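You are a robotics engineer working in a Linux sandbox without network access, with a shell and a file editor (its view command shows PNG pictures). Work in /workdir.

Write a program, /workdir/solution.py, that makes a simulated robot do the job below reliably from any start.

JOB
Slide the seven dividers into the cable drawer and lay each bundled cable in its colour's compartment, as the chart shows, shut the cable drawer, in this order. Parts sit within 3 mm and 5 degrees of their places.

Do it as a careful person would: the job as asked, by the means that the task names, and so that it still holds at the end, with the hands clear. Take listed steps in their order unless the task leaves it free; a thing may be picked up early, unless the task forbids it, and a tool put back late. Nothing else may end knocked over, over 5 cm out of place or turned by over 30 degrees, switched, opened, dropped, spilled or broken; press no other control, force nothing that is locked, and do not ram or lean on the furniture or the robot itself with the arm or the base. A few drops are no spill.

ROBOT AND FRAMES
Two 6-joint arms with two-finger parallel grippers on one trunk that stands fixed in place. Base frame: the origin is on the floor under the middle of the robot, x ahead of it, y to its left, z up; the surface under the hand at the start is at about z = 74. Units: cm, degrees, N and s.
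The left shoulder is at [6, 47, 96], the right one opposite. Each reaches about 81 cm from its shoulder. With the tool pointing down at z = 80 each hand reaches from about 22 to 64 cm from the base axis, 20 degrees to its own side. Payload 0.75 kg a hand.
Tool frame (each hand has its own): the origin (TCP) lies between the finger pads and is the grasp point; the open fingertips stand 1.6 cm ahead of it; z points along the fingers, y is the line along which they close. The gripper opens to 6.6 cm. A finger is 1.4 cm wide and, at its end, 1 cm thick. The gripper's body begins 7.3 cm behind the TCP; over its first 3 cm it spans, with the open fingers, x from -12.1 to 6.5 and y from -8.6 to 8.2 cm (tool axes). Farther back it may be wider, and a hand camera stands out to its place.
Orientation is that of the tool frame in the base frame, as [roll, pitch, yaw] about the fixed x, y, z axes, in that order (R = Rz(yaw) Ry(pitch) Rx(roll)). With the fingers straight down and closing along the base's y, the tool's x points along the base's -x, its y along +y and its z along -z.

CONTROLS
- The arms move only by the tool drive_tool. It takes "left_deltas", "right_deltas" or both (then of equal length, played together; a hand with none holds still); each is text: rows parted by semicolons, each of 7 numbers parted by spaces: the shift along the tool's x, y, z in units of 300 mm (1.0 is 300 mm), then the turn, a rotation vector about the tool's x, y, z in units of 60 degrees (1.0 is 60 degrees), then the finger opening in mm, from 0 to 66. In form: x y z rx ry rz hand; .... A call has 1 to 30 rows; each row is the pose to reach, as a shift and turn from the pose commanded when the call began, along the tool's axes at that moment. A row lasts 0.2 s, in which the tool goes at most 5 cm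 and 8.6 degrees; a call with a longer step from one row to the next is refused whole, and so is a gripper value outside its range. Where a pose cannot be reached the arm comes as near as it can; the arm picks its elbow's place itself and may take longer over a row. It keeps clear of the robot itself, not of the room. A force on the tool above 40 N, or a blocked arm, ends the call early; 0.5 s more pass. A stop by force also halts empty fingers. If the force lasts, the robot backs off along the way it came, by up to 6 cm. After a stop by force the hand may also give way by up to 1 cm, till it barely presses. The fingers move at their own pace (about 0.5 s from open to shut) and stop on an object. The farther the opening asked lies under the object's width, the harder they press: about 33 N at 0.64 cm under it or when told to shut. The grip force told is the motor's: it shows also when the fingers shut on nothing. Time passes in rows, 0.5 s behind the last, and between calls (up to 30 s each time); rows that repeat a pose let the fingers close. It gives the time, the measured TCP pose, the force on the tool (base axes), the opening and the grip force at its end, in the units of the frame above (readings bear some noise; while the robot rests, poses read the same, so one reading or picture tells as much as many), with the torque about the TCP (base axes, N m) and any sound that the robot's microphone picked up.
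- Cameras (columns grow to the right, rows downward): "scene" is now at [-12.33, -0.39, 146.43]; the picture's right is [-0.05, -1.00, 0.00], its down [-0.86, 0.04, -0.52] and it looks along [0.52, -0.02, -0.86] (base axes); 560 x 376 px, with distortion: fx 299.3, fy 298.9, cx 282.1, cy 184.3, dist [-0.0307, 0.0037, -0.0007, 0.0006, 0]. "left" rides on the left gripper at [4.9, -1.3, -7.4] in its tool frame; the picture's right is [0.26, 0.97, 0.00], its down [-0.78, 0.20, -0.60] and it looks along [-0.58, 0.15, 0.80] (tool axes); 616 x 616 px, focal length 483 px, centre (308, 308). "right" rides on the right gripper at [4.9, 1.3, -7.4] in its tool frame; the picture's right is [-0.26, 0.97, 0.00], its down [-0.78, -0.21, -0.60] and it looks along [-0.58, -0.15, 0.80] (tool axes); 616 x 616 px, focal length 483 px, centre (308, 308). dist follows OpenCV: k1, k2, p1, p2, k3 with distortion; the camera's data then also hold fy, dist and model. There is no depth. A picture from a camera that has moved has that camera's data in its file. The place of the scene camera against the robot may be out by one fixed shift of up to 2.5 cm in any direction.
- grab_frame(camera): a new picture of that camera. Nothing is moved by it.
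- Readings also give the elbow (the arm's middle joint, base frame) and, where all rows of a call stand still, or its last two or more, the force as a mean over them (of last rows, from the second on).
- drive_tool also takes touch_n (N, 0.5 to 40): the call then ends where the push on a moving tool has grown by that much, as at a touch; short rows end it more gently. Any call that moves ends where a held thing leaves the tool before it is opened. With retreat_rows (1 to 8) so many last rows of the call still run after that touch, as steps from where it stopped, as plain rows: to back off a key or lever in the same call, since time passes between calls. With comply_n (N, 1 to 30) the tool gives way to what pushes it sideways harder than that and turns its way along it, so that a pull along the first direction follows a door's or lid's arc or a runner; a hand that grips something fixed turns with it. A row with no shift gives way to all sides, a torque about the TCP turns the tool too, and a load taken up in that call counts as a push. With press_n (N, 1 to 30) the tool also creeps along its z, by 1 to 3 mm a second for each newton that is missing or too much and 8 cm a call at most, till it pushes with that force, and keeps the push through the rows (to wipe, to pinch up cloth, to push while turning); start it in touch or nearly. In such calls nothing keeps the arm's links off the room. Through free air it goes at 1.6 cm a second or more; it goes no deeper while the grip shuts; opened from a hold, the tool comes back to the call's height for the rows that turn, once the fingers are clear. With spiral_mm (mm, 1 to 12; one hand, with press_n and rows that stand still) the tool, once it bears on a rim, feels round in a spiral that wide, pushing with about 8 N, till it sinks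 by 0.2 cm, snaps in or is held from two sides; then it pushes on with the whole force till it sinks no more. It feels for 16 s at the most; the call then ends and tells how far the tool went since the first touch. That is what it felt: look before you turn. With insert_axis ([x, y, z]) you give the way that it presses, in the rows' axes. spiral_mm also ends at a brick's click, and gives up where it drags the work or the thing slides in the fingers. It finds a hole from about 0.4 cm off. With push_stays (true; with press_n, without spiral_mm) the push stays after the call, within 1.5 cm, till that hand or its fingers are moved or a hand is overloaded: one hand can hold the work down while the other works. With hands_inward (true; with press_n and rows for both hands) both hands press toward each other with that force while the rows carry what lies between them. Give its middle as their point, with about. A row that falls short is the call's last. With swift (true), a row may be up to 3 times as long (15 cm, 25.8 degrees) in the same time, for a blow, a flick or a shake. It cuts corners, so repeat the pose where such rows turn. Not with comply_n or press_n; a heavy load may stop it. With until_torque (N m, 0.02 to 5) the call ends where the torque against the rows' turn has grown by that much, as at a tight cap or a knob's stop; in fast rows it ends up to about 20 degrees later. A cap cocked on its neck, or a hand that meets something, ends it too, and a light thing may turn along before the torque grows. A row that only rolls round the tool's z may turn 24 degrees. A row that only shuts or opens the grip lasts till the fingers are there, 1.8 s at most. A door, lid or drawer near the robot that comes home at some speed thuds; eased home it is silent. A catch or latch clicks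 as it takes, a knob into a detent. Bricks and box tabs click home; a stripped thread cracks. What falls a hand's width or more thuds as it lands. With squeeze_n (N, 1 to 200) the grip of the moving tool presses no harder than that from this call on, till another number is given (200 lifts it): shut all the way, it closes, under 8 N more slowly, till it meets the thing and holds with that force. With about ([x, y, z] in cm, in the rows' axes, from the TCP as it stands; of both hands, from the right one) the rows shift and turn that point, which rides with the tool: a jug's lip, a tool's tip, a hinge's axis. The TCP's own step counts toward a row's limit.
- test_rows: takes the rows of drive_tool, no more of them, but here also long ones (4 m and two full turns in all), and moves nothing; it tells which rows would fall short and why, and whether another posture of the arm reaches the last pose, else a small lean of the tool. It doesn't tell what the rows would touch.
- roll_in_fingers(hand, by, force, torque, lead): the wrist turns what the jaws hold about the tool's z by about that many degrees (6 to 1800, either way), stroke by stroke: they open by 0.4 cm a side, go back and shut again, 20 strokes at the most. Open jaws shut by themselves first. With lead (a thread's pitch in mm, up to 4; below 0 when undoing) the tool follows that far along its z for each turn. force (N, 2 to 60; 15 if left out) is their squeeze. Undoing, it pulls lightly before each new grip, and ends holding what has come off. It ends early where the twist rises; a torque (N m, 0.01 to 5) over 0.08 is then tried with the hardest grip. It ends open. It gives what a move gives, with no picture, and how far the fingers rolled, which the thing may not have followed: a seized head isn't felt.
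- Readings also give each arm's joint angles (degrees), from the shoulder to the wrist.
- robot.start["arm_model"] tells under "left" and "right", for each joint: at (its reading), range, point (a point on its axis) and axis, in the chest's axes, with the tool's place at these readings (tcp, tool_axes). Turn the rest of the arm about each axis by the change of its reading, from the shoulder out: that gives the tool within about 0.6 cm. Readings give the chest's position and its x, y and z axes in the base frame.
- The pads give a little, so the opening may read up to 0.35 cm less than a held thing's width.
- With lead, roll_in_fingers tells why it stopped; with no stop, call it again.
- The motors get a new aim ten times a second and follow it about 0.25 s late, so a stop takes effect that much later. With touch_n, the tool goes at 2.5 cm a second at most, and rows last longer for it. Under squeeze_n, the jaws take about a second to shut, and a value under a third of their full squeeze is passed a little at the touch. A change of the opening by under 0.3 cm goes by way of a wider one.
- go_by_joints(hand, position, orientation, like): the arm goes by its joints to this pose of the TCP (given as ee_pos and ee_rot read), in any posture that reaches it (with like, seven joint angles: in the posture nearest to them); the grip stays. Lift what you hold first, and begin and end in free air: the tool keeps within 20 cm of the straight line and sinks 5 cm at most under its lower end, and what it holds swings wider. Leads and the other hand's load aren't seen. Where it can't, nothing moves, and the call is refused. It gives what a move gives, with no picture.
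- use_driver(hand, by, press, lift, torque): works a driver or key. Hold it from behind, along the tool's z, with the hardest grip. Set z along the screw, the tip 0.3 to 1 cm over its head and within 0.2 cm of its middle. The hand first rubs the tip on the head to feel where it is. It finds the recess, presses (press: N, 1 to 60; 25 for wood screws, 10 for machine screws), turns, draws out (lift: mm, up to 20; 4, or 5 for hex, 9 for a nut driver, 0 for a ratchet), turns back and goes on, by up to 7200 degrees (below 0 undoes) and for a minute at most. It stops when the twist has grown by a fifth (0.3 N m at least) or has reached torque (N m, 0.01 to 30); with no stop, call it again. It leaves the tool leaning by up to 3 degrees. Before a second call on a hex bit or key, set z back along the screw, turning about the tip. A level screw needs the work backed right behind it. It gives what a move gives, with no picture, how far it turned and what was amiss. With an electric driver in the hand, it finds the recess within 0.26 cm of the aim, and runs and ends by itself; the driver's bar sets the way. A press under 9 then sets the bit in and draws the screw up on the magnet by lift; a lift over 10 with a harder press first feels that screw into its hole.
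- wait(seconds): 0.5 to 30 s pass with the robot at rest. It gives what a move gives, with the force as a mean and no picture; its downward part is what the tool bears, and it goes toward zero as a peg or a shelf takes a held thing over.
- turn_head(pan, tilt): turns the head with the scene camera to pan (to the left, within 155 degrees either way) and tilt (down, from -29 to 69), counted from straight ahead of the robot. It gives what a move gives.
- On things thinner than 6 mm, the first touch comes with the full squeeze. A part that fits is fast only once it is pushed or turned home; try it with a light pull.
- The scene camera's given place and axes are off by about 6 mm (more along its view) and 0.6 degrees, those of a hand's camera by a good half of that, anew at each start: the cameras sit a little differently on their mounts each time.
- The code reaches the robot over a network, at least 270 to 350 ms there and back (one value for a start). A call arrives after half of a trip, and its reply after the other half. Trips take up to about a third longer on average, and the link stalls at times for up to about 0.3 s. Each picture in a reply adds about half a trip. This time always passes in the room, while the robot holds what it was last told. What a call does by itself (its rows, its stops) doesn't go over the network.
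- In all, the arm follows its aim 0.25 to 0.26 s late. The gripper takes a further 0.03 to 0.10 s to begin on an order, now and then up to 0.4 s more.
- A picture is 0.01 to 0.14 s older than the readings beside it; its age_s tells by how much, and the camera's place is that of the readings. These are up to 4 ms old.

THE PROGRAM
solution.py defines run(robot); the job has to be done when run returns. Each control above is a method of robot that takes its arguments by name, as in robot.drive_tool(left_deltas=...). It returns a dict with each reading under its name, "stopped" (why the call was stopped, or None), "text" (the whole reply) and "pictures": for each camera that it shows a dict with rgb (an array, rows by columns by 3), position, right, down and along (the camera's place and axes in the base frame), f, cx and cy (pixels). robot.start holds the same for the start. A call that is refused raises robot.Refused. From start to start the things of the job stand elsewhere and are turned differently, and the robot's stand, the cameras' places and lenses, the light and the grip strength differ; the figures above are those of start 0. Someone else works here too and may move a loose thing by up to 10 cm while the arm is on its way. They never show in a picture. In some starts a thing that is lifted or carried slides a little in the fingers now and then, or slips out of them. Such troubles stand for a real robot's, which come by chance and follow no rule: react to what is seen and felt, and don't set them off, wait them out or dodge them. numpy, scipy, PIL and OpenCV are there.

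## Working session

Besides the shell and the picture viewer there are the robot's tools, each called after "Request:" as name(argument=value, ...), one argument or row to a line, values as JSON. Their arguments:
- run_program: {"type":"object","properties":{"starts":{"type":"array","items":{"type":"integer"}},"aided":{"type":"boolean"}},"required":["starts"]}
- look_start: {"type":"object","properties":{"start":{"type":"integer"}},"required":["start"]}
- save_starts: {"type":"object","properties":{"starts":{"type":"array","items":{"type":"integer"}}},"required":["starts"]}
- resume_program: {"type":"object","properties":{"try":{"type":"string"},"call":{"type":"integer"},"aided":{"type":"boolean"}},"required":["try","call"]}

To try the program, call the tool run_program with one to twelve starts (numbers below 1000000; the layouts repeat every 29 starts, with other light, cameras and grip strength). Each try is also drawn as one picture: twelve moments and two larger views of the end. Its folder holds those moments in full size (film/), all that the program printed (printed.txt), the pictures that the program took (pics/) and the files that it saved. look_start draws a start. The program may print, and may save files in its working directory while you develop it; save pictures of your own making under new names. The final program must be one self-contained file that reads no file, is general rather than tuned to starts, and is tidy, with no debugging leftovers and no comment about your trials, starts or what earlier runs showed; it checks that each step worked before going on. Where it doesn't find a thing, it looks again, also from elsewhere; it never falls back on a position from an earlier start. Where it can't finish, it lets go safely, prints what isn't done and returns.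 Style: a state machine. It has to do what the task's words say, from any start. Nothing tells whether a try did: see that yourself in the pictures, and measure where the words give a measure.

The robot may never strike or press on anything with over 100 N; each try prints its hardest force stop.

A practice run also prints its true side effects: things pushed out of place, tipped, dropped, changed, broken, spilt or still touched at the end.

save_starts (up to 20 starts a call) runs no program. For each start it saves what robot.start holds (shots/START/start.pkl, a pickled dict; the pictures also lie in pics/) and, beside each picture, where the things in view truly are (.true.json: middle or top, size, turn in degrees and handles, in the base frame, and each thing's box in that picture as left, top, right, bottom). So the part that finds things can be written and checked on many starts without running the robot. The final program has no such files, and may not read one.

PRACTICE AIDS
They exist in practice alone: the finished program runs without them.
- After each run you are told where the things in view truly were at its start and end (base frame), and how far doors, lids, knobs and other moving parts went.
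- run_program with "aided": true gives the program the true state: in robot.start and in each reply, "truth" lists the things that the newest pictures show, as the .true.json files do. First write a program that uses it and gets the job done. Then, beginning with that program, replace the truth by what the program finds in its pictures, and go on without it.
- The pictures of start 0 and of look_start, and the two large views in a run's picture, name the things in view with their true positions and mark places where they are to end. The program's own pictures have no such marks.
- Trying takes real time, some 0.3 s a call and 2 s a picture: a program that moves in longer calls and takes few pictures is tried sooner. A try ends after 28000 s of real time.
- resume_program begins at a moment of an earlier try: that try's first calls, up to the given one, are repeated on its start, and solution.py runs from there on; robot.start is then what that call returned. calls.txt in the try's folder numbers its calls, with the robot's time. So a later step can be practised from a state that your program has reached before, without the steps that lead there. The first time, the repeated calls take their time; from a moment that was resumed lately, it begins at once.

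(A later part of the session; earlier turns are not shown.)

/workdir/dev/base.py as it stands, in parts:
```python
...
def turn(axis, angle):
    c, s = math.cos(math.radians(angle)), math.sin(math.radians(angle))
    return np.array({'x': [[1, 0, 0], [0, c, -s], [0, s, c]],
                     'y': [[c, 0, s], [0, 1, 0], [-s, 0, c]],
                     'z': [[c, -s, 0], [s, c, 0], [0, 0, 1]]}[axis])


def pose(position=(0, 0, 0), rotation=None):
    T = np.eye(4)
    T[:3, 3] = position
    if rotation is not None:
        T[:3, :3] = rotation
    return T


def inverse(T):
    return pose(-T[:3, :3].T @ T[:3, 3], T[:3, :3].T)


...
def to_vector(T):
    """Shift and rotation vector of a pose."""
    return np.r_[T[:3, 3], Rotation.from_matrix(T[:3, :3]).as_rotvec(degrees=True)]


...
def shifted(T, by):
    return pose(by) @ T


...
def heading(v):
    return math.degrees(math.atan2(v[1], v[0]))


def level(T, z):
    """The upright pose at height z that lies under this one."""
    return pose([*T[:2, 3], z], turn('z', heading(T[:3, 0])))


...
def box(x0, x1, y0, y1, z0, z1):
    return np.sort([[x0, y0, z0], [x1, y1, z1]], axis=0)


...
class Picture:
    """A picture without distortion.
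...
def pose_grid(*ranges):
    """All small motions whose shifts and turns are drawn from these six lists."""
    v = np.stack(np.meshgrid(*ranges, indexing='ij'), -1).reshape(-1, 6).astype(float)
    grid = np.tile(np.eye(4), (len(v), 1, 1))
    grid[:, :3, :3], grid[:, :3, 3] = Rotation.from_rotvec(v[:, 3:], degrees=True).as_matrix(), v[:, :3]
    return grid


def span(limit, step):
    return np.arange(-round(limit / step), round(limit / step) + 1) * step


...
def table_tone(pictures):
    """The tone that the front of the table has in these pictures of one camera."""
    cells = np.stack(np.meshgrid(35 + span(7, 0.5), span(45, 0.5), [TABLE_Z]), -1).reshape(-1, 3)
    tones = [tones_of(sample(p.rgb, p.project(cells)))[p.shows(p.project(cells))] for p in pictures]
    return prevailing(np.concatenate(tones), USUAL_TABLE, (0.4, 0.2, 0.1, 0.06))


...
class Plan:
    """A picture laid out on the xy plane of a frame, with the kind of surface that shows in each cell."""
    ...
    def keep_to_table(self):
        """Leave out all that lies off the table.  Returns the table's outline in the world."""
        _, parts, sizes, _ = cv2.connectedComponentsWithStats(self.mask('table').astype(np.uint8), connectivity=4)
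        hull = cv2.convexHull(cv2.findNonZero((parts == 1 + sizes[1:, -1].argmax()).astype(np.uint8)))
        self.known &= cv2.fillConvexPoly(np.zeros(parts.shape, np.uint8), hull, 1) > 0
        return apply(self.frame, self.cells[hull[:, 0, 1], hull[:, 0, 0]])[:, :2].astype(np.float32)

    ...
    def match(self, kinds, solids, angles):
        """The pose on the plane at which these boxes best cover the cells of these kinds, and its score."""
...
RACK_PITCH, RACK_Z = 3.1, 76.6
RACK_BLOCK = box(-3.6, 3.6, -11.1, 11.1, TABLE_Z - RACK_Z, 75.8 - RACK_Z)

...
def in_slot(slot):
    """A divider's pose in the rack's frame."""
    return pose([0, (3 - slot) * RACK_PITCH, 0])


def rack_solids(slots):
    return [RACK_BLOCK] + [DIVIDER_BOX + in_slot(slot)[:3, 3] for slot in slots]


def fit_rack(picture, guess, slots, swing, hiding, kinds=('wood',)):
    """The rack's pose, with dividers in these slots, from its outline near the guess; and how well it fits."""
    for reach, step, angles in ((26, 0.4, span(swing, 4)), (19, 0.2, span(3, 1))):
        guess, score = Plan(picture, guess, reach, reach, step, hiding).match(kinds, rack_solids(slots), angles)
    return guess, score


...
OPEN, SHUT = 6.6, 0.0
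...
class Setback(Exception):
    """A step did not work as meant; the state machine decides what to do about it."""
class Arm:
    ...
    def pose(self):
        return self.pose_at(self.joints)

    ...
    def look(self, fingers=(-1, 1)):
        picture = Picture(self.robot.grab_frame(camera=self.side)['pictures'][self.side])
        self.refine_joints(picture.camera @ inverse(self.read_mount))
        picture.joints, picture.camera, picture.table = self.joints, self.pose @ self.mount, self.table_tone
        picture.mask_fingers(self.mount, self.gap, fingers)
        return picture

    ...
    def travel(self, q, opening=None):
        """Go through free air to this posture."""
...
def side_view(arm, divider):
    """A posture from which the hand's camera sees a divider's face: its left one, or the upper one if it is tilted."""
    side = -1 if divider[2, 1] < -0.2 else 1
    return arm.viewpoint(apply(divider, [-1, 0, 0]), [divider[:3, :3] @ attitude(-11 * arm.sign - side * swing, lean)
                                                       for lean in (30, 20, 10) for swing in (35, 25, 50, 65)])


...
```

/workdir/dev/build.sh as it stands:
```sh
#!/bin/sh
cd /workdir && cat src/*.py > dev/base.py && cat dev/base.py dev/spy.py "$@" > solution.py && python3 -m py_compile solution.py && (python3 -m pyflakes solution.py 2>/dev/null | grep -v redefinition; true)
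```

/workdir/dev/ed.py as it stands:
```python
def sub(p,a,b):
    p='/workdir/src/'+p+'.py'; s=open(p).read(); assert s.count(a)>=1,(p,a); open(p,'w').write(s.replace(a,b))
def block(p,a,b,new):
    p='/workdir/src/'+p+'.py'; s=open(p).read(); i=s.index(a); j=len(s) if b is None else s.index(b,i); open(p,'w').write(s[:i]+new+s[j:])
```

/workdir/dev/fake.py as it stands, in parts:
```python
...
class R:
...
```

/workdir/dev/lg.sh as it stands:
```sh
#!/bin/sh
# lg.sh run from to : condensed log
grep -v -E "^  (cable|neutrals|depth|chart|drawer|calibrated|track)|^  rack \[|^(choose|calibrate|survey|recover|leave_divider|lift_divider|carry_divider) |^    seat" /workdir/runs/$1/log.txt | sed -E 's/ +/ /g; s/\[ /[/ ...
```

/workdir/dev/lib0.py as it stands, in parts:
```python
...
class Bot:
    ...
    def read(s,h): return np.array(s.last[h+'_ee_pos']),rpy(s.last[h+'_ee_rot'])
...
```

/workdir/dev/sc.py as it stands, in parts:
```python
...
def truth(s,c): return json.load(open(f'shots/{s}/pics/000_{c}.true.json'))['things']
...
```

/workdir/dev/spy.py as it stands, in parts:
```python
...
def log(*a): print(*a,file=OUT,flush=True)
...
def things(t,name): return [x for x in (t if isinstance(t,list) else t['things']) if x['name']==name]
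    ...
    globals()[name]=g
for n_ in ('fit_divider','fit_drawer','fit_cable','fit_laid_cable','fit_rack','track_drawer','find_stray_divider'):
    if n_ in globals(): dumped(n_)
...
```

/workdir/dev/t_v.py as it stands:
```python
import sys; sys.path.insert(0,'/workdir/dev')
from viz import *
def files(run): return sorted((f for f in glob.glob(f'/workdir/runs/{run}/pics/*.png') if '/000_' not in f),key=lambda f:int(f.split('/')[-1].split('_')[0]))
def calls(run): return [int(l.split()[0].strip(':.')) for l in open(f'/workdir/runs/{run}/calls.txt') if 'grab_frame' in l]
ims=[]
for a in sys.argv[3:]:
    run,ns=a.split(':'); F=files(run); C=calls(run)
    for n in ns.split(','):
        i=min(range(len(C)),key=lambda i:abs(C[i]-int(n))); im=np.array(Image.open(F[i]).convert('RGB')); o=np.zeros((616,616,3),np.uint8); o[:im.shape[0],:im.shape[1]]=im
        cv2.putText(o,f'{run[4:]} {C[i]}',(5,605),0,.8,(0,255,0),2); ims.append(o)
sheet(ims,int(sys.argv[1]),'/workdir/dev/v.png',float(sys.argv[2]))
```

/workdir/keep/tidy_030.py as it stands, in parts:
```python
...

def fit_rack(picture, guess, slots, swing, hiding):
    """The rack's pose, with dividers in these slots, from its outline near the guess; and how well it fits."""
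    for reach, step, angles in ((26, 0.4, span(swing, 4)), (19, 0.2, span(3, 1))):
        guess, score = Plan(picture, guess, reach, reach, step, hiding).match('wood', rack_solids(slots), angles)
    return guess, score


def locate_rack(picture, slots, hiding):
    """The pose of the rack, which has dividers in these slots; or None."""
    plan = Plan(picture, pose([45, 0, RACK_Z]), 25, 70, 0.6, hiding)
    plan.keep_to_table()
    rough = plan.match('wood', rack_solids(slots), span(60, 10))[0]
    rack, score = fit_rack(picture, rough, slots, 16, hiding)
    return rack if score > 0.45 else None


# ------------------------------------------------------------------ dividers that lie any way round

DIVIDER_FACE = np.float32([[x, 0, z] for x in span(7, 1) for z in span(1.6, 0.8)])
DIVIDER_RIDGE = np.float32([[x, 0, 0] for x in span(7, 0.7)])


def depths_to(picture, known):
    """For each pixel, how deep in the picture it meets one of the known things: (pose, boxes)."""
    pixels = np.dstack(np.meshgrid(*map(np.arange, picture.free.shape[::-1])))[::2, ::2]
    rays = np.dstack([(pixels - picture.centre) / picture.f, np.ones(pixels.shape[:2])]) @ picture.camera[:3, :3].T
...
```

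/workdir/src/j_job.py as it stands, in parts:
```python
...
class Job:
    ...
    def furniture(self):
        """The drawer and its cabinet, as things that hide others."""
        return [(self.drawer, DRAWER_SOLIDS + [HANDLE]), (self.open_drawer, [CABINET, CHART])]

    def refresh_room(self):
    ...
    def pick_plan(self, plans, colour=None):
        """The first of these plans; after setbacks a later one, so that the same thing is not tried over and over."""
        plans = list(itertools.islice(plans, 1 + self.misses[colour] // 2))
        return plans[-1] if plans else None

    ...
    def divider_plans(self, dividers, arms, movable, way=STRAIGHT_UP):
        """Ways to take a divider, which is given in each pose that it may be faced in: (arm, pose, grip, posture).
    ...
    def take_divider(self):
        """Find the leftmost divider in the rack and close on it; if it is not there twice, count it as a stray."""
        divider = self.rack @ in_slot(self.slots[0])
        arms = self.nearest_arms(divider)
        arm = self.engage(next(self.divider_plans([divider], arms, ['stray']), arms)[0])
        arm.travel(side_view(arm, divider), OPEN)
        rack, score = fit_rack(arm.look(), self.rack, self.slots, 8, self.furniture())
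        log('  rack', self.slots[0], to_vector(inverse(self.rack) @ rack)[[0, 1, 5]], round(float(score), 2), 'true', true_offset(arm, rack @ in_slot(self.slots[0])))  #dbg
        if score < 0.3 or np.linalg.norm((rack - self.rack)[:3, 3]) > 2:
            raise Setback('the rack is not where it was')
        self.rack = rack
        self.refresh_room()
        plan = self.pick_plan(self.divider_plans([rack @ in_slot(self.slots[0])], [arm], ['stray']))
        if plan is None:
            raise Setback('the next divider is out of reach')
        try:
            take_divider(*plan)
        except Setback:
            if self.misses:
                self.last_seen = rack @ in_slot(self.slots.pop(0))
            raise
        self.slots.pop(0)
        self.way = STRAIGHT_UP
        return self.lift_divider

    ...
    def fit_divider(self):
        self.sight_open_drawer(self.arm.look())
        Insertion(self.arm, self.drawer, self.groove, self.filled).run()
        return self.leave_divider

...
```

```bash
cd /workdir; python3 - <<'E'
import sys; sys.path.insert(0,'dev')
from ed import *
block('f_zz_scene','def fit_rack(',None,'''def fit_rack(picture, guess, slots, swing, hiding):
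    """The rack's pose, with dividers in these slots, from its outline near the guess; and how well it fits."""
    for reach, step, angles in ((26, 0.4, span(swing, 4)), (19, 0.2, span(3, 1))):
        guess, score = Plan(picture, guess, reach, reach, step, hiding).match(RACK_KINDS, rack_solids(slots), angles)
    return guess, score


def locate_rack(picture, slots, hiding):
    """The pose of the rack, which has dividers in these slots; or None."""
    plan = Plan(picture, pose([45, 0, RACK_Z]), 25, 70, 0.6, hiding)
    plan.keep_to_table()
    rough = plan.match(RACK_KINDS, rack_solids(slots), span(60, 10))[0]
    rack, score = fit_rack(picture, rough, slots, 16, hiding)
    log('  rack', rack[:2, 3], heading(rack[:3, 0]), score)  #dbg
    return rack if score > 0.4 else None


def first_in_rack(picture, rack, slots):
    """The pose of the rack's first divider, by its edges, in a picture from its open side; or None."""
    search = pose_grid(span(1.5, 0.25), span(1.4, 0.1), [0], [0], [0], span(6, 1.5))
    divider, fit = fit_divider(picture, rack @ in_slot(slots[0]), search, [1, 1, 0.08, 1, 0.2, 4], hiding=[(rack, [RACK_BLOCK])])
    log('  first', slots[0], to_vector(inverse(rack @ in_slot(slots[0])) @ divider), fit.count, round(fit.share, 2))  #dbg
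    return level(divider, RACK_Z) if fit.count > 100 and fit.share > 0.5 else None

''')
sub('f_zz_scene',"RACK_BLOCK = box(","RACK_KINDS = ('wood', 'lining')\nRACK_BLOCK = box(")
block('j_job','''        arm.travel(side_view(arm, divider), OPEN)
        rack, score''','''        if plan is None:
            raise Setback('the next divider''','''        arm.travel(side_view(arm, divider), OPEN)
        picture = arm.look()
        seen = first_in_rack(picture, self.rack, self.slots)
        rack, score = fit_rack(picture, self.rack, self.slots, 8, self.furniture())
        log('  rack', self.slots[0], to_vector(inverse(self.rack) @ rack)[[0, 1, 5]], round(float(score), 2))  #dbg
        if not self.misses and (seen is None or (score > 0.55 and np.linalg.norm((rack - self.rack)[:3, 3]) > 2.5)):
            raise Setback('the rack is not where it was')
        if seen is not None:
            self.rack, divider = shifted(self.rack, (seen - divider)[:3, 3]), seen
        self.refresh_room()
        plan = self.pick_plan(self.divider_plans([divider], [arm], ['stray']))
''')
sub('j_job',"""            if self.misses:
                self.last_seen = rack @ in_slot(self.slots.pop(0))
""","""            if self.misses:
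                self.last_seen = self.rack @ in_slot(self.slots.pop(0))
""")
s=open('dev/spy.py').read().replace("'fit_rack',","'fit_rack','first_in_rack',"); open('dev/spy.py','w').write(s)
E
grep -n -A32 "def take_divider(self)" src/j_job.py; cat > dev/x_rack.py <<'E'
def dev_setup(job):
    def aside():
        arm=job.arm
        log('RACKDONE',job.robot.n)
        return None
    job.lift_divider=aside
E
sh dev/build.sh dev/x_rack.py; cat > dev/t_g.py <<'E'
import sys; sys.path.insert(0,'/workdir/dev')
from t_head import *
A=[]
for s in range(1000,1100):
    st=R(s).start; p=Picture(st['pictures']['scene']); p.table=table_tone([p]); r=things(truth(s%29),'divider'); Rt=pose(np.mean([x['centre'] for x in r],0),turn('z',r[0]['yaw']+90))
    pl=Plan(p,Rt,12,16,.4); t=pl.tones[pl.known]
    A.append((s,np.percentile(pl.rgb.max(2),95),np.percentile(pl.rgb.max(2),50),np.median(pl.table[...,1]-pl.table[...,2])-p.table[1]+p.table[2]))
A=np.array(A)
print(A[np.argsort(-A[:,1])[:10]]); print(A[np.argsort(A[:,2])[:6]]); print(A[np.argsort(-A[:,3])[:6]])
E
python3 dev/t_g.py
```

```text
245:    def take_divider(self):
246-        """Find the leftmost divider in the rack and close on it; if it is not there twice, count it as a stray."""
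247-        divider = self.rack @ in_slot(self.slots[0])
248-        arms = self.nearest_arms(divider)
249-        arm = self.engage(next(self.divider_plans([divider], arms, ['stray']), arms)[0])
250-        arm.travel(side_view(arm, divider), OPEN)
251-        picture = arm.look()
252-        seen = first_in_rack(picture, self.rack, self.slots)
253-        rack, score = fit_rack(picture, self.rack, self.slots, 8, self.furniture())
254-        log('  rack', self.slots[0], to_vector(inverse(self.rack) @ rack)[[0, 1, 5]], round(float(score), 2))  #dbg
255-        if not self.misses and (seen is None or (score > 0.55 and np.linalg.norm((rack - self.rack)[:3, 3]) > 2.5)):
256-            raise Setback('the rack is not where it was')
257-        if seen is not None:
258-            self.rack, divider = shifted(self.rack, (seen - divider)[:3, 3]), seen
259-        self.refresh_room()
260-        plan = self.pick_plan(self.divider_plans([divider], [arm], ['stray']))
261-        if plan is None:
262-            raise Setback('the next divider is out of reach')
263-        try:
264-            take_divider(*plan)
265-        except Setback:
266-            if self.misses:
267-                self.last_seen = self.rack @ in_slot(self.slots.pop(0))
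268-            raise
269-        self.slots.pop(0)
270-        self.way = STRAIGHT_UP
271-        return self.lift_divider
272-
273-    def lift_divider(self):
274-        self.tries, self.stray_waits = 0, False
275-        self.refresh_room()
276-        self.arm.move(*(shifted(self.arm.pose, shift) for shift in self.way), step=1.0, touching=True)
277-        return self.carry_divider
[[1035.    236.52  151.65    0.03]
 [1084.    226.76  160.73    0.02]
 [1023.    226.68  158.35    0.03]
 [1031.    224.14  167.09    0.02]
 [1089.    216.52  161.85    0.05]
 [1041.    213.82  127.59    0.03]
 [1000.    213.41  123.42   -0.06]
 [1032.    206.82  120.91    0.04]
 [1040.    200.02  123.06    0.02]
 [1051.    199.96  111.15    0.04]]
[[1088.    104.23   75.32    0.04]
 [1085.    131.42   79.98    0.01]
 [1057.    162.69   86.87    0.05]
 [1024.    150.92   87.21    0.04]
 [1073.    152.31   88.34    0.03]
 [1086.    150.52   88.45    0.03]]
[[1071.    174.61  124.55    0.1 ]
 [1090.    167.85  111.95    0.06]
 [1089.    216.52  161.85    0.05]
 [1039.    160.39  119.65    0.05]
 [1094.    199.25  128.46    0.05]
 [1074.    171.76  104.88    0.05]]
```

```bash
cd /workdir; sh dev/build.sh; python3 -c "import ast;ast.parse(open('solution.py').read())"; rm -rf keep/src_039; cp -r src keep/src_039
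```

```text
(no output)
```

Request:
run_program(
  starts=[1094,1035,1084,1023,1031,1041,1000,1088,1085,1090],
)

```text
start 1094: the program ran to its end; ended at 1088 s after 503 calls; force stops 0; side effects: none; picture: runs/039_start1094/film.png
truly, at the start (base frame, cm): divider middle [32.7, -26.9, 76.6], turned -81.0 degrees; divider middle [33.2, -29.9, 76.6], turned -81.0 degrees; divider middle [33.6, -33.0, 76.6], turned -81.0 degrees; divider middle [34.1, -36.1, 76.6], turned -81.0 degrees; divider middle [34.6, -39.1, 76.6], turned -81.0 degrees; divider middle [35.0, -42.2, 76.6], turned -81.0 degrees; divider middle [35.5, -45.3, 76.6], turned -81.0 degrees; bundled cable middle [26.8, -3.4, 75.1], turned -85.0 degrees; bundled cable middle [40.1, -52.1, 75.1], turned -4.0 degrees; bundled cable middle [49.4, 27.1, 75.1], turned 125.0 degrees; bundled cable middle [37.1, -14.8, 75.1], turned -179.0 degrees; bundled cable middle [38.8, 11.8, 75.1], turned -64.0 degrees; bundled cable middle [35.9, 38.9, 75.1], turned -78.0 degrees; bundled cable middle [38.1, -3.1, 75.1], turned 158.0 degrees; bundled cable middle [37.6, 24.3, 75.1], turned -163.0 degrees; cable drawer middle [53.4, -6.5, 77.1], slid to 17.0 (shut 0.0, open 17.0)
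truly, at the end (base frame, cm): bundled cable middle [72.2, -27.1, 76.9], turned -178.0 degrees; cable drawer middle [70.4, -6.5, 77.1], slid to -0.0 (shut 0.0, open 17.0); slotted block middle [34.1, -35.6, 74.9], turned -82.0 degrees
truly, parts that move: cable drawer slides from 0 (shut) to 170 (open) mm: 170 at the start, -0 to 170 on the way, -0 at the end
Done.

start 1035: the program ran to its end; ended at 220 s after 182 calls; force stops 0; side effects: none; picture: runs/039_start1035/film.png
truly, at the start (base frame, cm): divider middle [36.9, -15.2, 76.6], turned -95.0 degrees; divider middle [36.7, -18.2, 76.6], turned -95.0 degrees; divider middle [36.4, -21.3, 76.6], turned -95.0 degrees; divider middle [36.1, -24.4, 76.6], turned -95.0 degrees; divider middle [35.8, -27.5, 76.6], turned -95.0 degrees; divider middle [35.6, -30.6, 76.6], turned -95.0 degrees; divider middle [35.3, -33.7, 76.6], turned -95.0 degrees; bundled cable middle [31.2, 9.2, 75.1], turned 170.0 degrees; bundled cable middle [38.8, -2.7, 75.1], turned 168.0 degrees; bundled cable middle [45.3, 41.8, 75.1], turned 137.0 degrees; bundled cable middle [33.5, 3.7, 75.1], turned -180.0 degrees; bundled cable middle [40.4, 21.9, 75.1], turned -13.0 degrees; bundled cable middle [32.6, 40.6, 75.1], turned -68.0 degrees; bundled cable middle [28.4, 20.5, 75.1], turned -99.0 degrees; bundled cable middle [37.9, 30.0, 75.1], turned -26.0 degrees; cable drawer middle [53.4, 8.5, 77.1], slid to 17.0 (shut 0.0, open 17.0)
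truly, at the end (base frame, cm): divider middle [36.9, -15.2, 76.6], turned -95.0 degrees; divider middle [36.7, -18.2, 76.6], turned -95.0 degrees; divider middle [36.4, -21.3, 76.6], turned -95.0 degrees; divider middle [36.1, -24.4, 76.6], turned -95.0 degrees; divider middle [35.8, -27.5, 76.6], turned -95.0 degrees; divider middle [35.6, -30.6, 76.6], turned -95.0 degrees; divider middle [35.3, -33.7, 76.6], turned -95.0 degrees; bundled cable middle [31.2, 9.2, 75.1], turned 170.0 degrees; bundled cable middle [38.8, -2.7, 75.1], turned 168.0 degrees; bundled cable middle [45.3, 41.8, 75.1], turned 137.0 degrees; bundled cable middle [33.5, 3.7, 75.1], turned -180.0 degrees; bundled cable middle [40.4, 21.9, 75.1], turned -13.0 degrees; bundled cable middle [32.6, 40.6, 75.1], turned -68.0 degrees; bundled cable middle [28.4, 20.5, 75.1], turned -99.0 degrees; bundled cable middle [37.9, 30.0, 75.1], turned -26.0 degrees; cable drawer middle [53.4, 8.5, 77.1], slid to 17.0 (shut 0.0, open 17.0)
truly, parts that move: cable drawer slides from 0 (shut) to 170 (open) mm: 170 at the start, 170 to 170 on the way, 170 at the end
survey: not everything is in sight
survey: not everything is in sight
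survey: not everything is in sight
survey: not everything is in sight
survey: not everything is in sight
survey: not everything is in sight
survey: not everything is in sight
survey: not everything is in sight
survey: not everything is in sight
survey: not everything is in sight
survey: not everything is in sight
survey: not everything is in sight
survey: not everything is in sight
survey: not everything is in sight
survey: not everything is in sight
survey: not everything is in sight
survey: not everything is in sight
survey: not everything is in sight
Not done: the divider of groove 1, the divider of groove 2, the divider of groove 3, the divider of groove 4, the divider of groove 5, the divider of groove 6, the divider of groove 7, the white cable, the grey cable, the black cable, the blue cable, the green cable, the yellow cable, the pink cable, the red cable, shutting the drawer

start 1084: the program ran to its end; ended at 1012 s after 469 calls; force stops 0; side effects: none; picture: runs/039_start1084/film.png
truly, at the start (base frame, cm): divider middle [36.2, -10.2, 76.6], turned -78.0 degrees; divider middle [36.8, -13.2, 76.6], turned -78.0 degrees; divider middle [37.4, -16.2, 76.6], turned -78.0 degrees; divider middle [38.1, -19.3, 76.6], turned -78.0 degrees; divider middle [38.7, -22.3, 76.6], turned -78.0 degrees; divider middle [39.4, -25.3, 76.6], turned -78.0 degrees; divider middle [40.0, -28.3, 76.6], turned -78.0 degrees; bundled cable middle [28.6, 18.7, 75.1], turned -68.0 degrees; bundled cable middle [40.8, -2.9, 75.1], turned -176.0 degrees; bundled cable middle [46.4, 44.3, 75.1], turned -76.0 degrees; bundled cable middle [35.6, 5.4, 75.1], turned -136.0 degrees; bundled cable middle [43.6, 54.0, 75.1], turned 16.0 degrees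; bundled cable middle [30.4, 32.3, 75.1], turned -18.0 degrees; bundled cable middle [38.9, 16.2, 75.1], turned -148.0 degrees; bundled cable middle [34.7, 46.7, 75.1], turned 176.0 degrees; cable drawer middle [53.4, 13.5, 77.1], slid to 17.0 (shut 0.0, open 17.0)
truly, at the end (base frame, cm): bundled cable middle [71.5, -7.2, 76.9], turned -179.0 degrees; cable drawer middle [70.4, 13.5, 77.1], slid to -0.0 (shut 0.0, open 17.0); slotted block middle [38.1, -19.3, 74.9], turned -78.0 degrees
truly, parts that move: cable drawer slides from 0 (shut) to 170 (open) mm: 170 at the start, -0 to 170 on the way, -0 at the end
Done.

start 1023: the program ran to its end; ended at 1073 s after 491 calls; force stops 0; side effects: none; picture: runs/039_start1023/film.png
truly, at the start (base frame, cm): divider middle [36.3, -20.0, 76.6], turned -97.0 degrees; divider middle [36.0, -23.1, 76.6], turned -97.0 degrees; divider middle [35.6, -26.1, 76.6], turned -97.0 degrees; divider middle [35.2, -29.2, 76.6], turned -97.0 degrees; divider middle [34.8, -32.3, 76.6], turned -97.0 degrees; divider middle [34.5, -35.4, 76.6], turned -97.0 degrees; divider middle [34.1, -38.5, 76.6], turned -97.0 degrees; bundled cable middle [29.9, 13.0, 75.1], turned -131.0 degrees; bundled cable middle [32.0, -10.3, 75.1], turned 28.0 degrees; bundled cable middle [31.0, 49.3, 75.1], turned -6.0 degrees; bundled cable middle [34.0, 2.4, 75.1], turned -1.0 degrees; bundled cable middle [41.9, 15.5, 75.1], turned 137.0 degrees; bundled cable middle [32.6, 31.3, 75.1], turned -5.0 degrees; bundled cable middle [49.8, 38.3, 75.1], turned -113.0 degrees; bundled cable middle [39.4, 25.0, 75.1], turned -2.0 degrees; cable drawer middle [53.4, 3.5, 77.1], slid to 17.0 (shut 0.0, open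 17.0)
truly, at the end (base frame, cm): 
truly, parts that move: cable drawer slides from 0 (shut) to 170 (open) mm: 170 at the start, 8.1 to 170 on the way, 8.1 at the end
Done.

start 1031: the program ran to its end; ended at 466 s after 202 calls; force stops 0; side effects: none; picture: runs/039_start1031/film.png
truly, at the start (base frame, cm): divider middle [33.6, -21.6, 76.6], turned -75.0 degrees; divider middle [34.4, -24.6, 76.6], turned -75.0 degrees; divider middle [35.2, -27.6, 76.6], turned -75.0 degrees; divider middle [36.0, -30.6, 76.6], turned -75.0 degrees; divider middle [36.8, -33.6, 76.6], turned -75.0 degrees; divider middle [37.6, -36.5, 76.6], turned -75.0 degrees; divider middle [38.4, -39.5, 76.6], turned -75.0 degrees; bundled cable middle [32.8, -6.6, 75.1], turned -168.0 degrees; bundled cable middle [29.5, 4.4, 75.1], turned -58.0 degrees; bundled cable middle [34.1, 30.4, 75.1], turned 147.0 degrees; bundled cable middle [40.2, -14.4, 75.1], turned 174.0 degrees; bundled cable middle [41.2, 13.1, 75.1], turned 48.0 degrees; bundled cable middle [29.7, 16.9, 75.1], turned -100.0 degrees; bundled cable middle [43.6, -4.3, 75.1], turned -105.0 degrees; bundled cable middle [40.7, 43.2, 75.1], turned 122.0 degrees; cable drawer middle [53.4, -6.5, 77.1], slid to 17.0 (shut 0.0, open 17.0)
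truly, at the end (base frame, cm): divider middle [34.1, 12.0, 75.2], turned 43.0 degrees; divider middle [36.0, -30.7, 76.6], turned -75.0 degrees; divider middle [36.8, -33.7, 76.6], turned -75.0 degrees; divider middle [37.6, -36.7, 76.6], turned -75.0 degrees; divider middle [38.4, -39.6, 76.6], turned -75.0 degrees; bundled cable middle [32.8, -6.6, 75.1], turned -168.0 degrees; bundled cable middle [29.5, 4.4, 75.1], turned -57.0 degrees; bundled cable middle [34.1, 30.4, 75.1], turned 147.0 degrees; bundled cable middle [40.4, -15.6, 75.1], turned -173.0 degrees; bundled cable middle [41.8, 7.7, 75.1], turned -60.0 degrees; bundled cable middle [29.7, 16.9, 75.1], turned -100.0 degrees; bundled cable middle [43.6, -3.9, 75.1], turned -106.0 degrees; bundled cable middle [40.7, 43.2, 75.1], turned 122.0 degrees; cable drawer middle [70.4, -6.5, 77.1], slid to -0.0 (shut 0.0, open 17.0); slotted block middle [36.0, -30.7, 74.9], turned -75.0 degrees; gadget plug middle [44.4, 64.7, 74.4], turned -90.0 degrees
truly, parts that move: cable drawer slides from 0 (shut) to 170 (open) mm: 170 at the start, -0 to 170 on the way, -0 at the end
carry_divider: the right hand lost what it held
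fit_divider: the drawer is not fully open
reopen: the drawer is out of reach
reopen: the drawer is out of reach
reopen: the drawer is out of reach
reopen: the drawer is out of reach
reopen: the drawer is out of reach
reopen: the drawer is out of reach
reopen: the drawer is out of reach
reopen: the drawer is out of reach
reopen: the drawer is out of reach
reopen: the drawer is out of reach
reopen: the drawer is out of reach
reopen: the drawer is out of reach
reopen: the drawer is out of reach
reopen: the drawer is out of reach
reopen: the drawer is out of reach
reopen: the drawer is out of reach
give_up: the left hand lost what it held
Not done: the divider of groove 1, the divider of groove 2, the divider of groove 5, the divider of groove 6, the divider of groove 7, the white cable, the grey cable, the black cable, the blue cable, the green cable, the yellow cable, the pink cable, the red cable, shutting the drawer

start 1041: the program ran to its end; ended at 1094 s after 499 calls; force stops 0; side effects: none; picture: runs/039_start1041/film.png
truly, at the start (base frame, cm): divider middle [34.1, -19.8, 76.6], turned -83.0 degrees; divider middle [34.5, -22.9, 76.6], turned -83.0 degrees; divider middle [34.9, -26.0, 76.6], turned -83.0 degrees; divider middle [35.3, -29.0, 76.6], turned -83.0 degrees; divider middle [35.7, -32.1, 76.6], turned -83.0 degrees; divider middle [36.1, -35.2, 76.6], turned -83.0 degrees; divider middle [36.5, -38.3, 76.6], turned -83.0 degrees; bundled cable middle [40.6, 6.6, 75.1], turned 157.0 degrees; bundled cable middle [29.8, -9.1, 75.1], turned 79.0 degrees; bundled cable middle [37.8, 50.8, 75.1], turned -22.0 degrees; bundled cable middle [38.9, -7.4, 75.1], turned -45.0 degrees; bundled cable middle [40.8, 16.8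, 75.1], turned 85.0 degrees; bundled cable middle [36.3, 35.3, 75.1], turned -30.0 degrees; bundled cable middle [30.2, 15.6, 75.1], turned -64.0 degrees; bundled cable middle [33.5, 27.5, 75.1], turned 170.0 degrees; cable drawer middle [53.4, 3.5, 77.1], slid to 17.0 (shut 0.0, open 17.0)
truly, at the end (base frame, cm): bundled cable middle [71.4, -17.5, 76.9], turned 2.0 degrees; cable drawer middle [70.4, 3.5, 77.1], slid to -0.0 (shut 0.0, open 17.0); slotted block middle [35.3, -29.0, 74.9], turned -82.0 degrees
truly, parts that move: cable drawer slides from 0 (shut) to 170 (open) mm: 170 at the start, -0 to 170 on the way, -0 at the end
Done.

start 1000: the program ran to its end; ended at 925 s after 425 calls; force stops 0; side effects: none; picture: runs/039_start1000/film.png
truly, at the start (base frame, cm): divider middle [36.3, -28.4, 76.6], turned -87.0 degrees; divider middle [36.4, -31.5, 76.6], turned -87.0 degrees; divider middle [36.6, -34.6, 76.6], turned -87.0 degrees; divider middle [36.7, -37.7, 76.6], turned -87.0 degrees; divider middle [36.9, -40.8, 76.6], turned -87.0 degrees; divider middle [37.0, -43.9, 76.6], turned -87.0 degrees; divider middle [37.1, -46.9, 76.6], turned -87.0 degrees; bundled cable middle [39.9, 8.4, 75.1], turned -139.0 degrees; bundled cable middle [29.3, -8.3, 75.1], turned 62.0 degrees; bundled cable middle [31.4, 31.5, 75.1], turned 16.0 degrees; bundled cable middle [35.3, -22.8, 75.1], turned 177.0 degrees; bundled cable middle [40.8, 44.3, 75.1], turned 7.0 degrees; bundled cable middle [32.7, 23.8, 75.1], turned 18.0 degrees; bundled cable middle [34.4, 0.5, 75.1], turned 175.0 degrees; bundled cable middle [51.7, 21.4, 75.1], turned 150.0 degrees; cable drawer middle [53.4, -6.5, 77.1], slid to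 17.0 (shut 0.0, open 17.0)
truly, at the end (base frame, cm): divider middle [72.1, 11.5, 77.8], turned -90.0 degrees; bundled cable middle [71.0, -27.5, 76.9], turned -180.0 degrees; cable drawer middle [70.4, -6.5, 77.1], slid to -0.0 (shut 0.0, open 17.0); slotted block middle [36.7, -37.4, 74.9], turned -89.0 degrees; gadget plug middle [44.5, 64.7, 74.4], turned -90.0 degrees
truly, parts that move: cable drawer slides from 0 (shut) to 170 (open) mm: 170 at the start, -0 to 170 on the way, -0 at the end
Done.

start 1088: the program ran to its end; ended at 996 s after 466 calls; force stops 0; side effects: none; picture: runs/039_start1088/film.png
truly, at the start (base frame, cm): divider middle [33.3, -8.2, 76.6], turned -64.0 degrees; divider middle [34.7, -10.9, 76.6], turned -64.0 degrees; divider middle [36.1, -13.7, 76.6], turned -64.0 degrees; divider middle [37.4, -16.5, 76.6], turned -64.0 degrees; divider middle [38.8, -19.3, 76.6], turned -64.0 degrees; divider middle [40.2, -22.0, 76.6], turned -64.0 degrees; divider middle [41.6, -24.8, 76.6], turned -64.0 degrees; bundled cable middle [32.7, 15.2, 75.1], turned -170.0 degrees; bundled cable middle [39.5, 1.6, 75.1], turned 8.0 degrees; bundled cable middle [47.5, 57.4, 75.1], turned 19.0 degrees; bundled cable middle [36.9, 7.8, 75.1], turned 170.0 degrees; bundled cable middle [30.6, 27.2, 75.1], turned 180.0 degrees; bundled cable middle [45.0, 45.4, 75.1], turned 3.0 degrees; bundled cable middle [33.6, 20.6, 75.1], turned 180.0 degrees; bundled cable middle [39.7, 35.8, 75.1], turned 4.0 degrees; cable drawer middle [53.4, 13.5, 77.1], slid to 17.0 (shut 0.0, open 17.0)
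truly, at the end (base frame, cm): divider middle [72.2, 31.6, 77.8], turned 90.0 degrees; bundled cable middle [72.3, 34.5, 76.9], turned -176.0 degrees; bundled cable middle [71.6, -7.6, 76.9], turned -2.0 degrees; cable drawer middle [70.4, 13.5, 77.1], slid to -0.0 (shut 0.0, open 17.0); slotted block middle [37.5, -16.6, 74.9], turned -63.0 degrees
truly, parts that move: cable drawer slides from 0 (shut) to 170 (open) mm: 170 at the start, -0 to 170 on the way, -0 at the end
Done.

start 1085: the program ran to its end; ended at 953 s after 442 calls; force stops 0; side effects: none; picture: runs/039_start1085/film.png
truly, at the start (base frame, cm): divider middle [42.0, -35.0, 76.6], turned -68.0 degrees; divider middle [43.1, -37.9, 76.6], turned -68.0 degrees; divider middle [44.2, -40.8, 76.6], turned -68.0 degrees; divider middle [45.4, -43.7, 76.6], turned -68.0 degrees; divider middle [46.5, -46.5, 76.6], turned -68.0 degrees; divider middle [47.7, -49.4, 76.6], turned -68.0 degrees; divider middle [48.8, -52.3, 76.6], turned -68.0 degrees; bundled cable middle [39.7, -9.3, 75.1], turned 171.0 degrees; bundled cable middle [45.8, -26.3, 75.1], turned 7.0 degrees; bundled cable middle [31.4, 33.3, 75.1], turned 66.0 degrees; bundled cable middle [41.4, -18.9, 75.1], turned 6.0 degrees; bundled cable middle [45.3, 7.7, 75.1], turned 4.0 degrees; bundled cable middle [36.8, 15.1, 75.1], turned 18.0 degrees; bundled cable middle [35.0, -0.4, 75.1], turned -26.0 degrees; bundled cable middle [41.3, 29.7, 75.1], turned -135.0 degrees; cable drawer middle [58.4, -11.5, 77.1], slid to 17.0 (shut 0.0, open 17.0)
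truly, at the end (base frame, cm): bundled cable middle [77.3, -32.5, 76.9], turned -174.0 degrees; cable drawer middle [75.4, -11.5, 77.1], slid to -0.0 (shut 0.0, open 17.0); slotted block middle [45.7, -44.1, 74.9], turned -71.0 degrees
truly, parts that move: cable drawer slides from 0 (shut) to 170 (open) mm: 170 at the start, -0 to 170 on the way, -0 at the end
Done.

start 1090: the program ran to its end; ended at 945 s after 425 calls; force stops 0; side effects: none; picture: runs/039_start1090/film.png
truly, at the start (base frame, cm): divider middle [40.4, -32.1, 76.6], turned -116.0 degrees; divider middle [39.0, -34.9, 76.6], turned -116.0 degrees; divider middle [37.7, -37.6, 76.6], turned -116.0 degrees; divider middle [36.3, -40.4, 76.6], turned -116.0 degrees; divider middle [35.0, -43.2, 76.6], turned -116.0 degrees; divider middle [33.7, -46.0, 76.6], turned -116.0 degrees; divider middle [32.3, -48.8, 76.6], turned -116.0 degrees; bundled cable middle [40.5, -5.7, 75.1], turned -178.0 degrees; bundled cable middle [37.0, -20.6, 75.1], turned -150.0 degrees; bundled cable middle [32.6, 39.0, 75.1], turned -86.0 degrees; bundled cable middle [31.6, -11.3, 75.1], turned -9.0 degrees; bundled cable middle [38.1, 40.7, 75.1], turned 89.0 degrees; bundled cable middle [30.8, 10.1, 75.1], turned 114.0 degrees; bundled cable middle [31.8, 1.2, 75.1], turned 176.0 degrees; bundled cable middle [41.2, 10.1, 75.1], turned -56.0 degrees; cable drawer middle [53.4, -6.5, 77.1], slid to 17.0 (shut 0.0, open 17.0)
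truly, at the end (base frame, cm): 
truly, parts that move: cable drawer slides from 0 (shut) to 170 (open) mm: 170 at the start, 2.1 to 170 on the way, 2.1 at the end
Done.
```

```bash
cd /workdir; head -14 runs/039_start1035/log.txt | cut -c1-200; echo; grep -n SETBACK runs/039_start1031/log.txt | head -3; sh dev/lg.sh 039_start1031 55 110 200; ls runs/039_start1035/pics | head
```

```text
survey 0 0
  drawer 0.57745826 [53.43  9.17 75.63] 1268 0.7866004962779156
  depth -7.216449660063518e-16 0.8767295597484276
  chart 201 87 [0.03 0.32 0.3  0.37 0.42 0.27 0.27 0.29]
  depth 0.39999999999999963 0.8511530398322852
  chart 199 87 [0.01 0.32 0.28 0.34 0.41 0.26 0.26 0.29]
  depth 0.09999999999999892 0.8213836477987422
  chart 201 87 [0.01 0.34 0.29 0.36 0.41 0.26 0.26 0.3 ]
  depth 0.39999999999999963 0.8598183088749125
  chart 200 86 [0.01 0.32 0.29 0.34 0.4  0.25 0.27 0.28]
SETBACK survey not everything is in sight 10
recover 10 15.7
survey 12 19.2
  depth 0.09999999999999892 0.8761705101327745

98:SETBACK carry_divider the right hand lost what it held 91
141:SETBACK fit_divider the drawer is not fully open 128
160:SETBACK reopen the drawer is out of reach 133
 guess [48.7 -9.58 77.77] [87.13 -24.71 -0.16] 0.71 43.3 17227
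 STRAY 104 [48.7 -9.58 77.77] [87.13 -24.71 -0.16] true None
take_stray 104 223.8
 stray grip right [-3. 0.4 0.02 -8.39 126.08 -119.92] 4.015013595192282 [0. 0. 1.4 0. 0. 1.4 -1. 0. 4.6]
 hand [0.63 -0.12 0.95 -0.02 0.2 0.15] [-5.7 -7.1 4.8]
 gap 3.93 4.015013595192282 False
 held [0.35 0.07 0.11 -3.13 -2.49 1.36] 282 0.67
hand_over 111 240.7
 pass right [35.03 0. 86.] [-30. 20. -60.] [59.7 26.31 123.95 21.18 -35.27 -75.07]
 held [0.06 -0.01 0.02 1.83 3.07 0.85] 392 0.94
 take 116 [0.01 0.01 0.1 -0.42 -0.4 0.3] 411 0.87 true None
 take 119 [0.04 -0.08 -0.06 0.21 -0.21 -0.17] 330 0.88 true None
 hand [-0.08 0.03 0.05 0.06 -0.07 -0.19]
 gap 0.29 0.4 False
 held [-0.08 -0.01 0.03 -0.22 -0.29 -0.31] 224 1.0
 route 1.8 1 16 [5.5 -5.2]
fit_divider 127 281.6
SETBACK fit_divider the drawer is not fully open 128
 [0.18 0.2 0.06]] [0.91 0.89 0.8]
reopen 133 293.3
SETBACK reopen the drawer is out of reach 133
 [0.18 0.2 0.06]] [0.91 0.89 0.81]
reopen 137 303.7
SETBACK reopen the drawer is out of reach 137
 [0.18 0.2 0.06]] [0.92 0.88 0.81]
reopen 141 312.9
SETBACK reopen the drawer is out of reach 141
 [0.18 0.2 0.06]] [0.91 0.88 0.81]
reopen 145 322.5
SETBACK reopen the drawer is out of reach 145
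 [0.18 0.2 0.06]] [0.91 0.88 0.81]
reopen 149 332.6
SETBACK reopen the drawer is out of reach 149
 [0.18 0.2 0.06]] [0.92 0.87 0.81]
reopen 153 342.4
SETBACK reopen the drawer is out of reach 153
 [0.18 0.2 0.06]] [0.92 0.88 0.81]
reopen 157 352.4
SETBACK reopen the drawer is out of reach 157
 [0.18 0.2 0.06]] [0.91 0.88 0.81]
reopen 161 362.2
SETBACK reopen the drawer is out of reach 161
 [0.18 0.2 0.06]] [0.91 0.89 0.81]
reopen 165 372.1
SETBACK reopen the drawer is out of reach 165
 [0.18 0.2 0.06]] [0.92 0.89 0.81]
reopen 169 381.6
SETBACK reopen the drawer is out of reach 169
 [0.18 0.2 0.06]] [0.92 0.89 0.81]
reopen 173 391.4
SETBACK reopen the drawer is out of reach 173
 [0.18 0.2 0.06]] [0.92 0.9 0.81]
reopen 177 400.5
SETBACK reopen the drawer is out of reach 177
 [0.18 0.19 0.07]] [0.91 0.9 0.81]
reopen 181 409.2
000_left.json
000_left.png
000_right.json
000_right.png
000_scene.json
000_scene.png
005_scene.json
005_scene.png
007_scene.json
007_scene.png
```

View /workdir/runs/039_start1031/film.png

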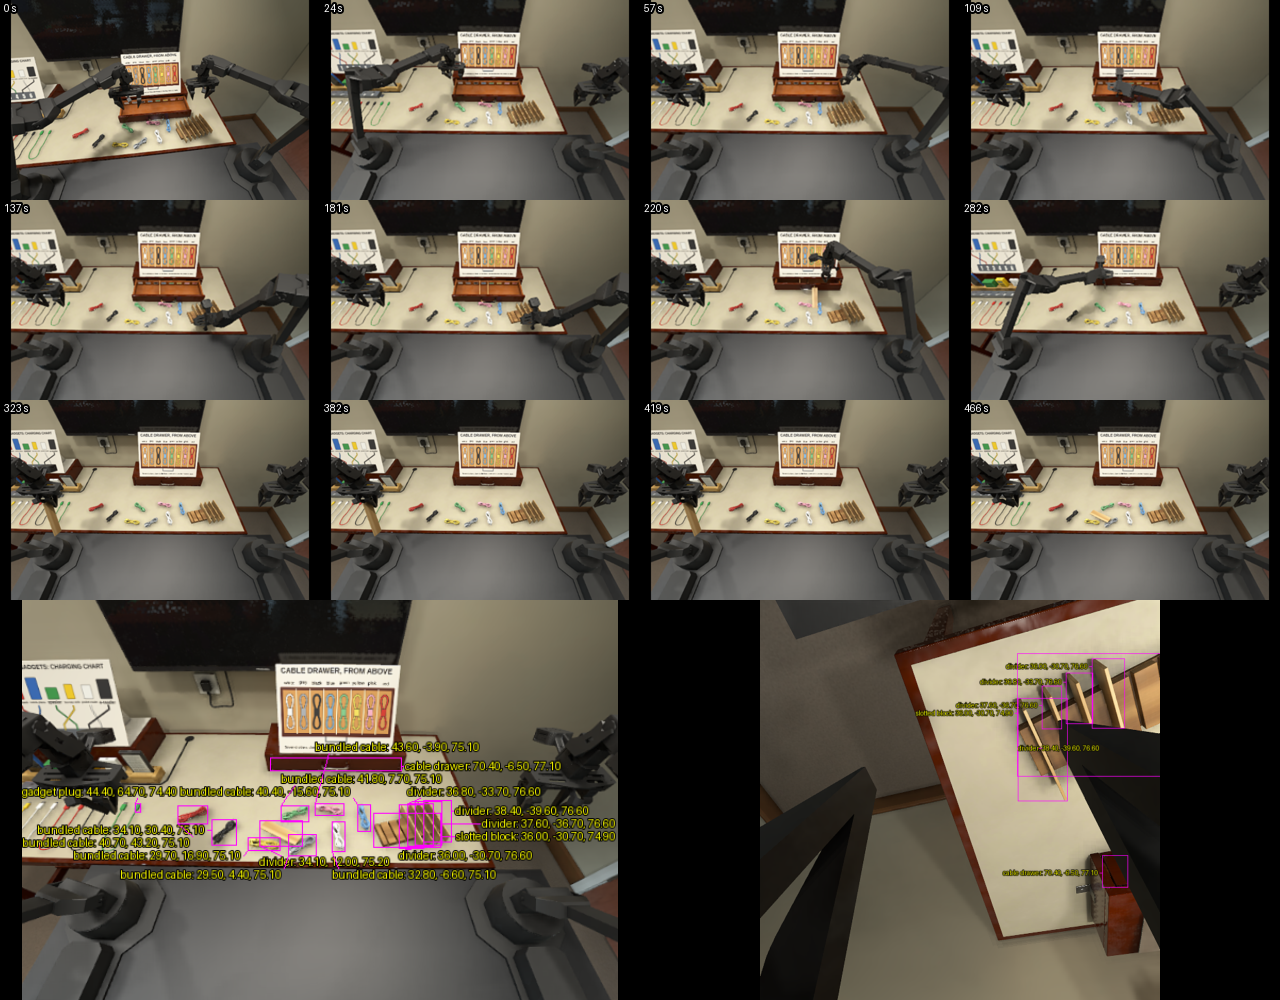

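```bash
cd /workdir; sed -n '88,145p' runs/039_start1031/log.txt | grep -v -E "^  (cable|neutrals|chart)|^ \[" | cut -c1-200; tail -8 runs/039_start1031/log.txt | cut -c1-200; python3 dev/t_v.py 4 0.6 039_start1031:90,95,98,100,103,110,128,131
```

```text
take_divider 82 169.4
  first 2 [ 0.08 -0.01  0.03  0.21  0.23  1.62] 344 0.94
  rack 2 [0.2 0.  1. ] 0.81
  take 86 [ 0.    0.02 -0.11 -0.17 -0.05  0.35] 298 0.87 true None
   hand [-0.03 -0.08 -0.1  -0.08 -0.01 -0.08]
   gap 0.29 0.4 True
lift_divider 88 184.9
carry_divider 89 187.2
     held [-0.18  0.02  0.05  0.1  -0.78  0.2 ] 195 0.97
   !! 91 drive_tool stopped in row 21 (right hand): the held thing left the tool; the commanded pose is now the measured one []
SETBACK carry_divider the right hand lost what it held 91
recover 91 193.1
survey 94 198.2
   anchored 96 False [ 2.28  0.23  0.07 -0.97  0.01  2.39]
  depth 11.4 0.6810621942697415
  rack [ 36.33 -28.66] 13.0 0.8840531
choose 98 206.0
find_stray 98 206.0
     guess [48.7  -9.58 77.77] [ 87.13 -24.71  -0.16] 0.71 43.3 17227
  STRAY 104 [48.7  -9.58 77.77] [ 87.13 -24.71  -0.16] true None
take_stray 104 223.8
  stray grip right [  -3.      0.4     0.02   -8.39  126.08 -119.92] 4.015013595192282 [ 0.   0.   1.4  0.   0.   1.4 -1.   0.   4.6]
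   hand [ 0.63 -0.12  0.95 -0.02  0.2   0.15] [-5.7 -7.1  4.8]
   gap 3.93 4.015013595192282 False
lift_divider 109 238.2
carry_divider 110 240.7
     held [ 0.35  0.07  0.11 -3.13 -2.49  1.36] 282 0.67
hand_over 111 240.7
  pass right [35.03  0.   86.  ] [-30.  20. -60.] [ 59.7   26.31 123.95  21.18 -35.27 -75.07]
     held [ 0.06 -0.01  0.02  1.83  3.07  0.85] 392 0.94
  take 116 [ 0.01  0.01  0.1  -0.42 -0.4   0.3 ] 411 0.87 true None
  take 119 [ 0.04 -0.08 -0.06  0.21 -0.21 -0.17] 330 0.88 true None
   hand [-0.08  0.03  0.05  0.06 -0.07 -0.19]
   gap 0.29 0.4 False
carry_divider 125 275.7
     held [-0.08 -0.01  0.03 -0.22 -0.29 -0.31] 224 1.0
    route 1.8 1 16 [ 5.5 -5.2]
fit_divider 127 281.6
  track [-0.4   0.2   0.08  0.01  0.07  0.01] 73 0.26
  track [-1.99  0.09 -0.18 -0.11  0.14  0.01] 70 0.28
  track [ 4.35  0.19  0.12 -0.07  0.4   0.18] 77 0.24
SETBACK fit_divider the drawer is not fully open 128
recover 128 281.6
survey 130 286.8
  depth 16.500000000000004 0.7576519916142559
  rack [ 36.33 -28.66] 13.0 0.886109
SETBACK reopen the drawer is out of reach 193
recover 193 437.7
give_up 195 446.4
   !! 196 drive_tool stopped in row 23 (left hand): the held thing left the tool; the commanded pose is now the measured one []
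SETBACK give_up the left hand lost what it held 196
recover 196 452.5
give_up 200 459.7
   anchored 202 False [-0.77 -0.2   0.65  0.35  0.04 -1.14]
```

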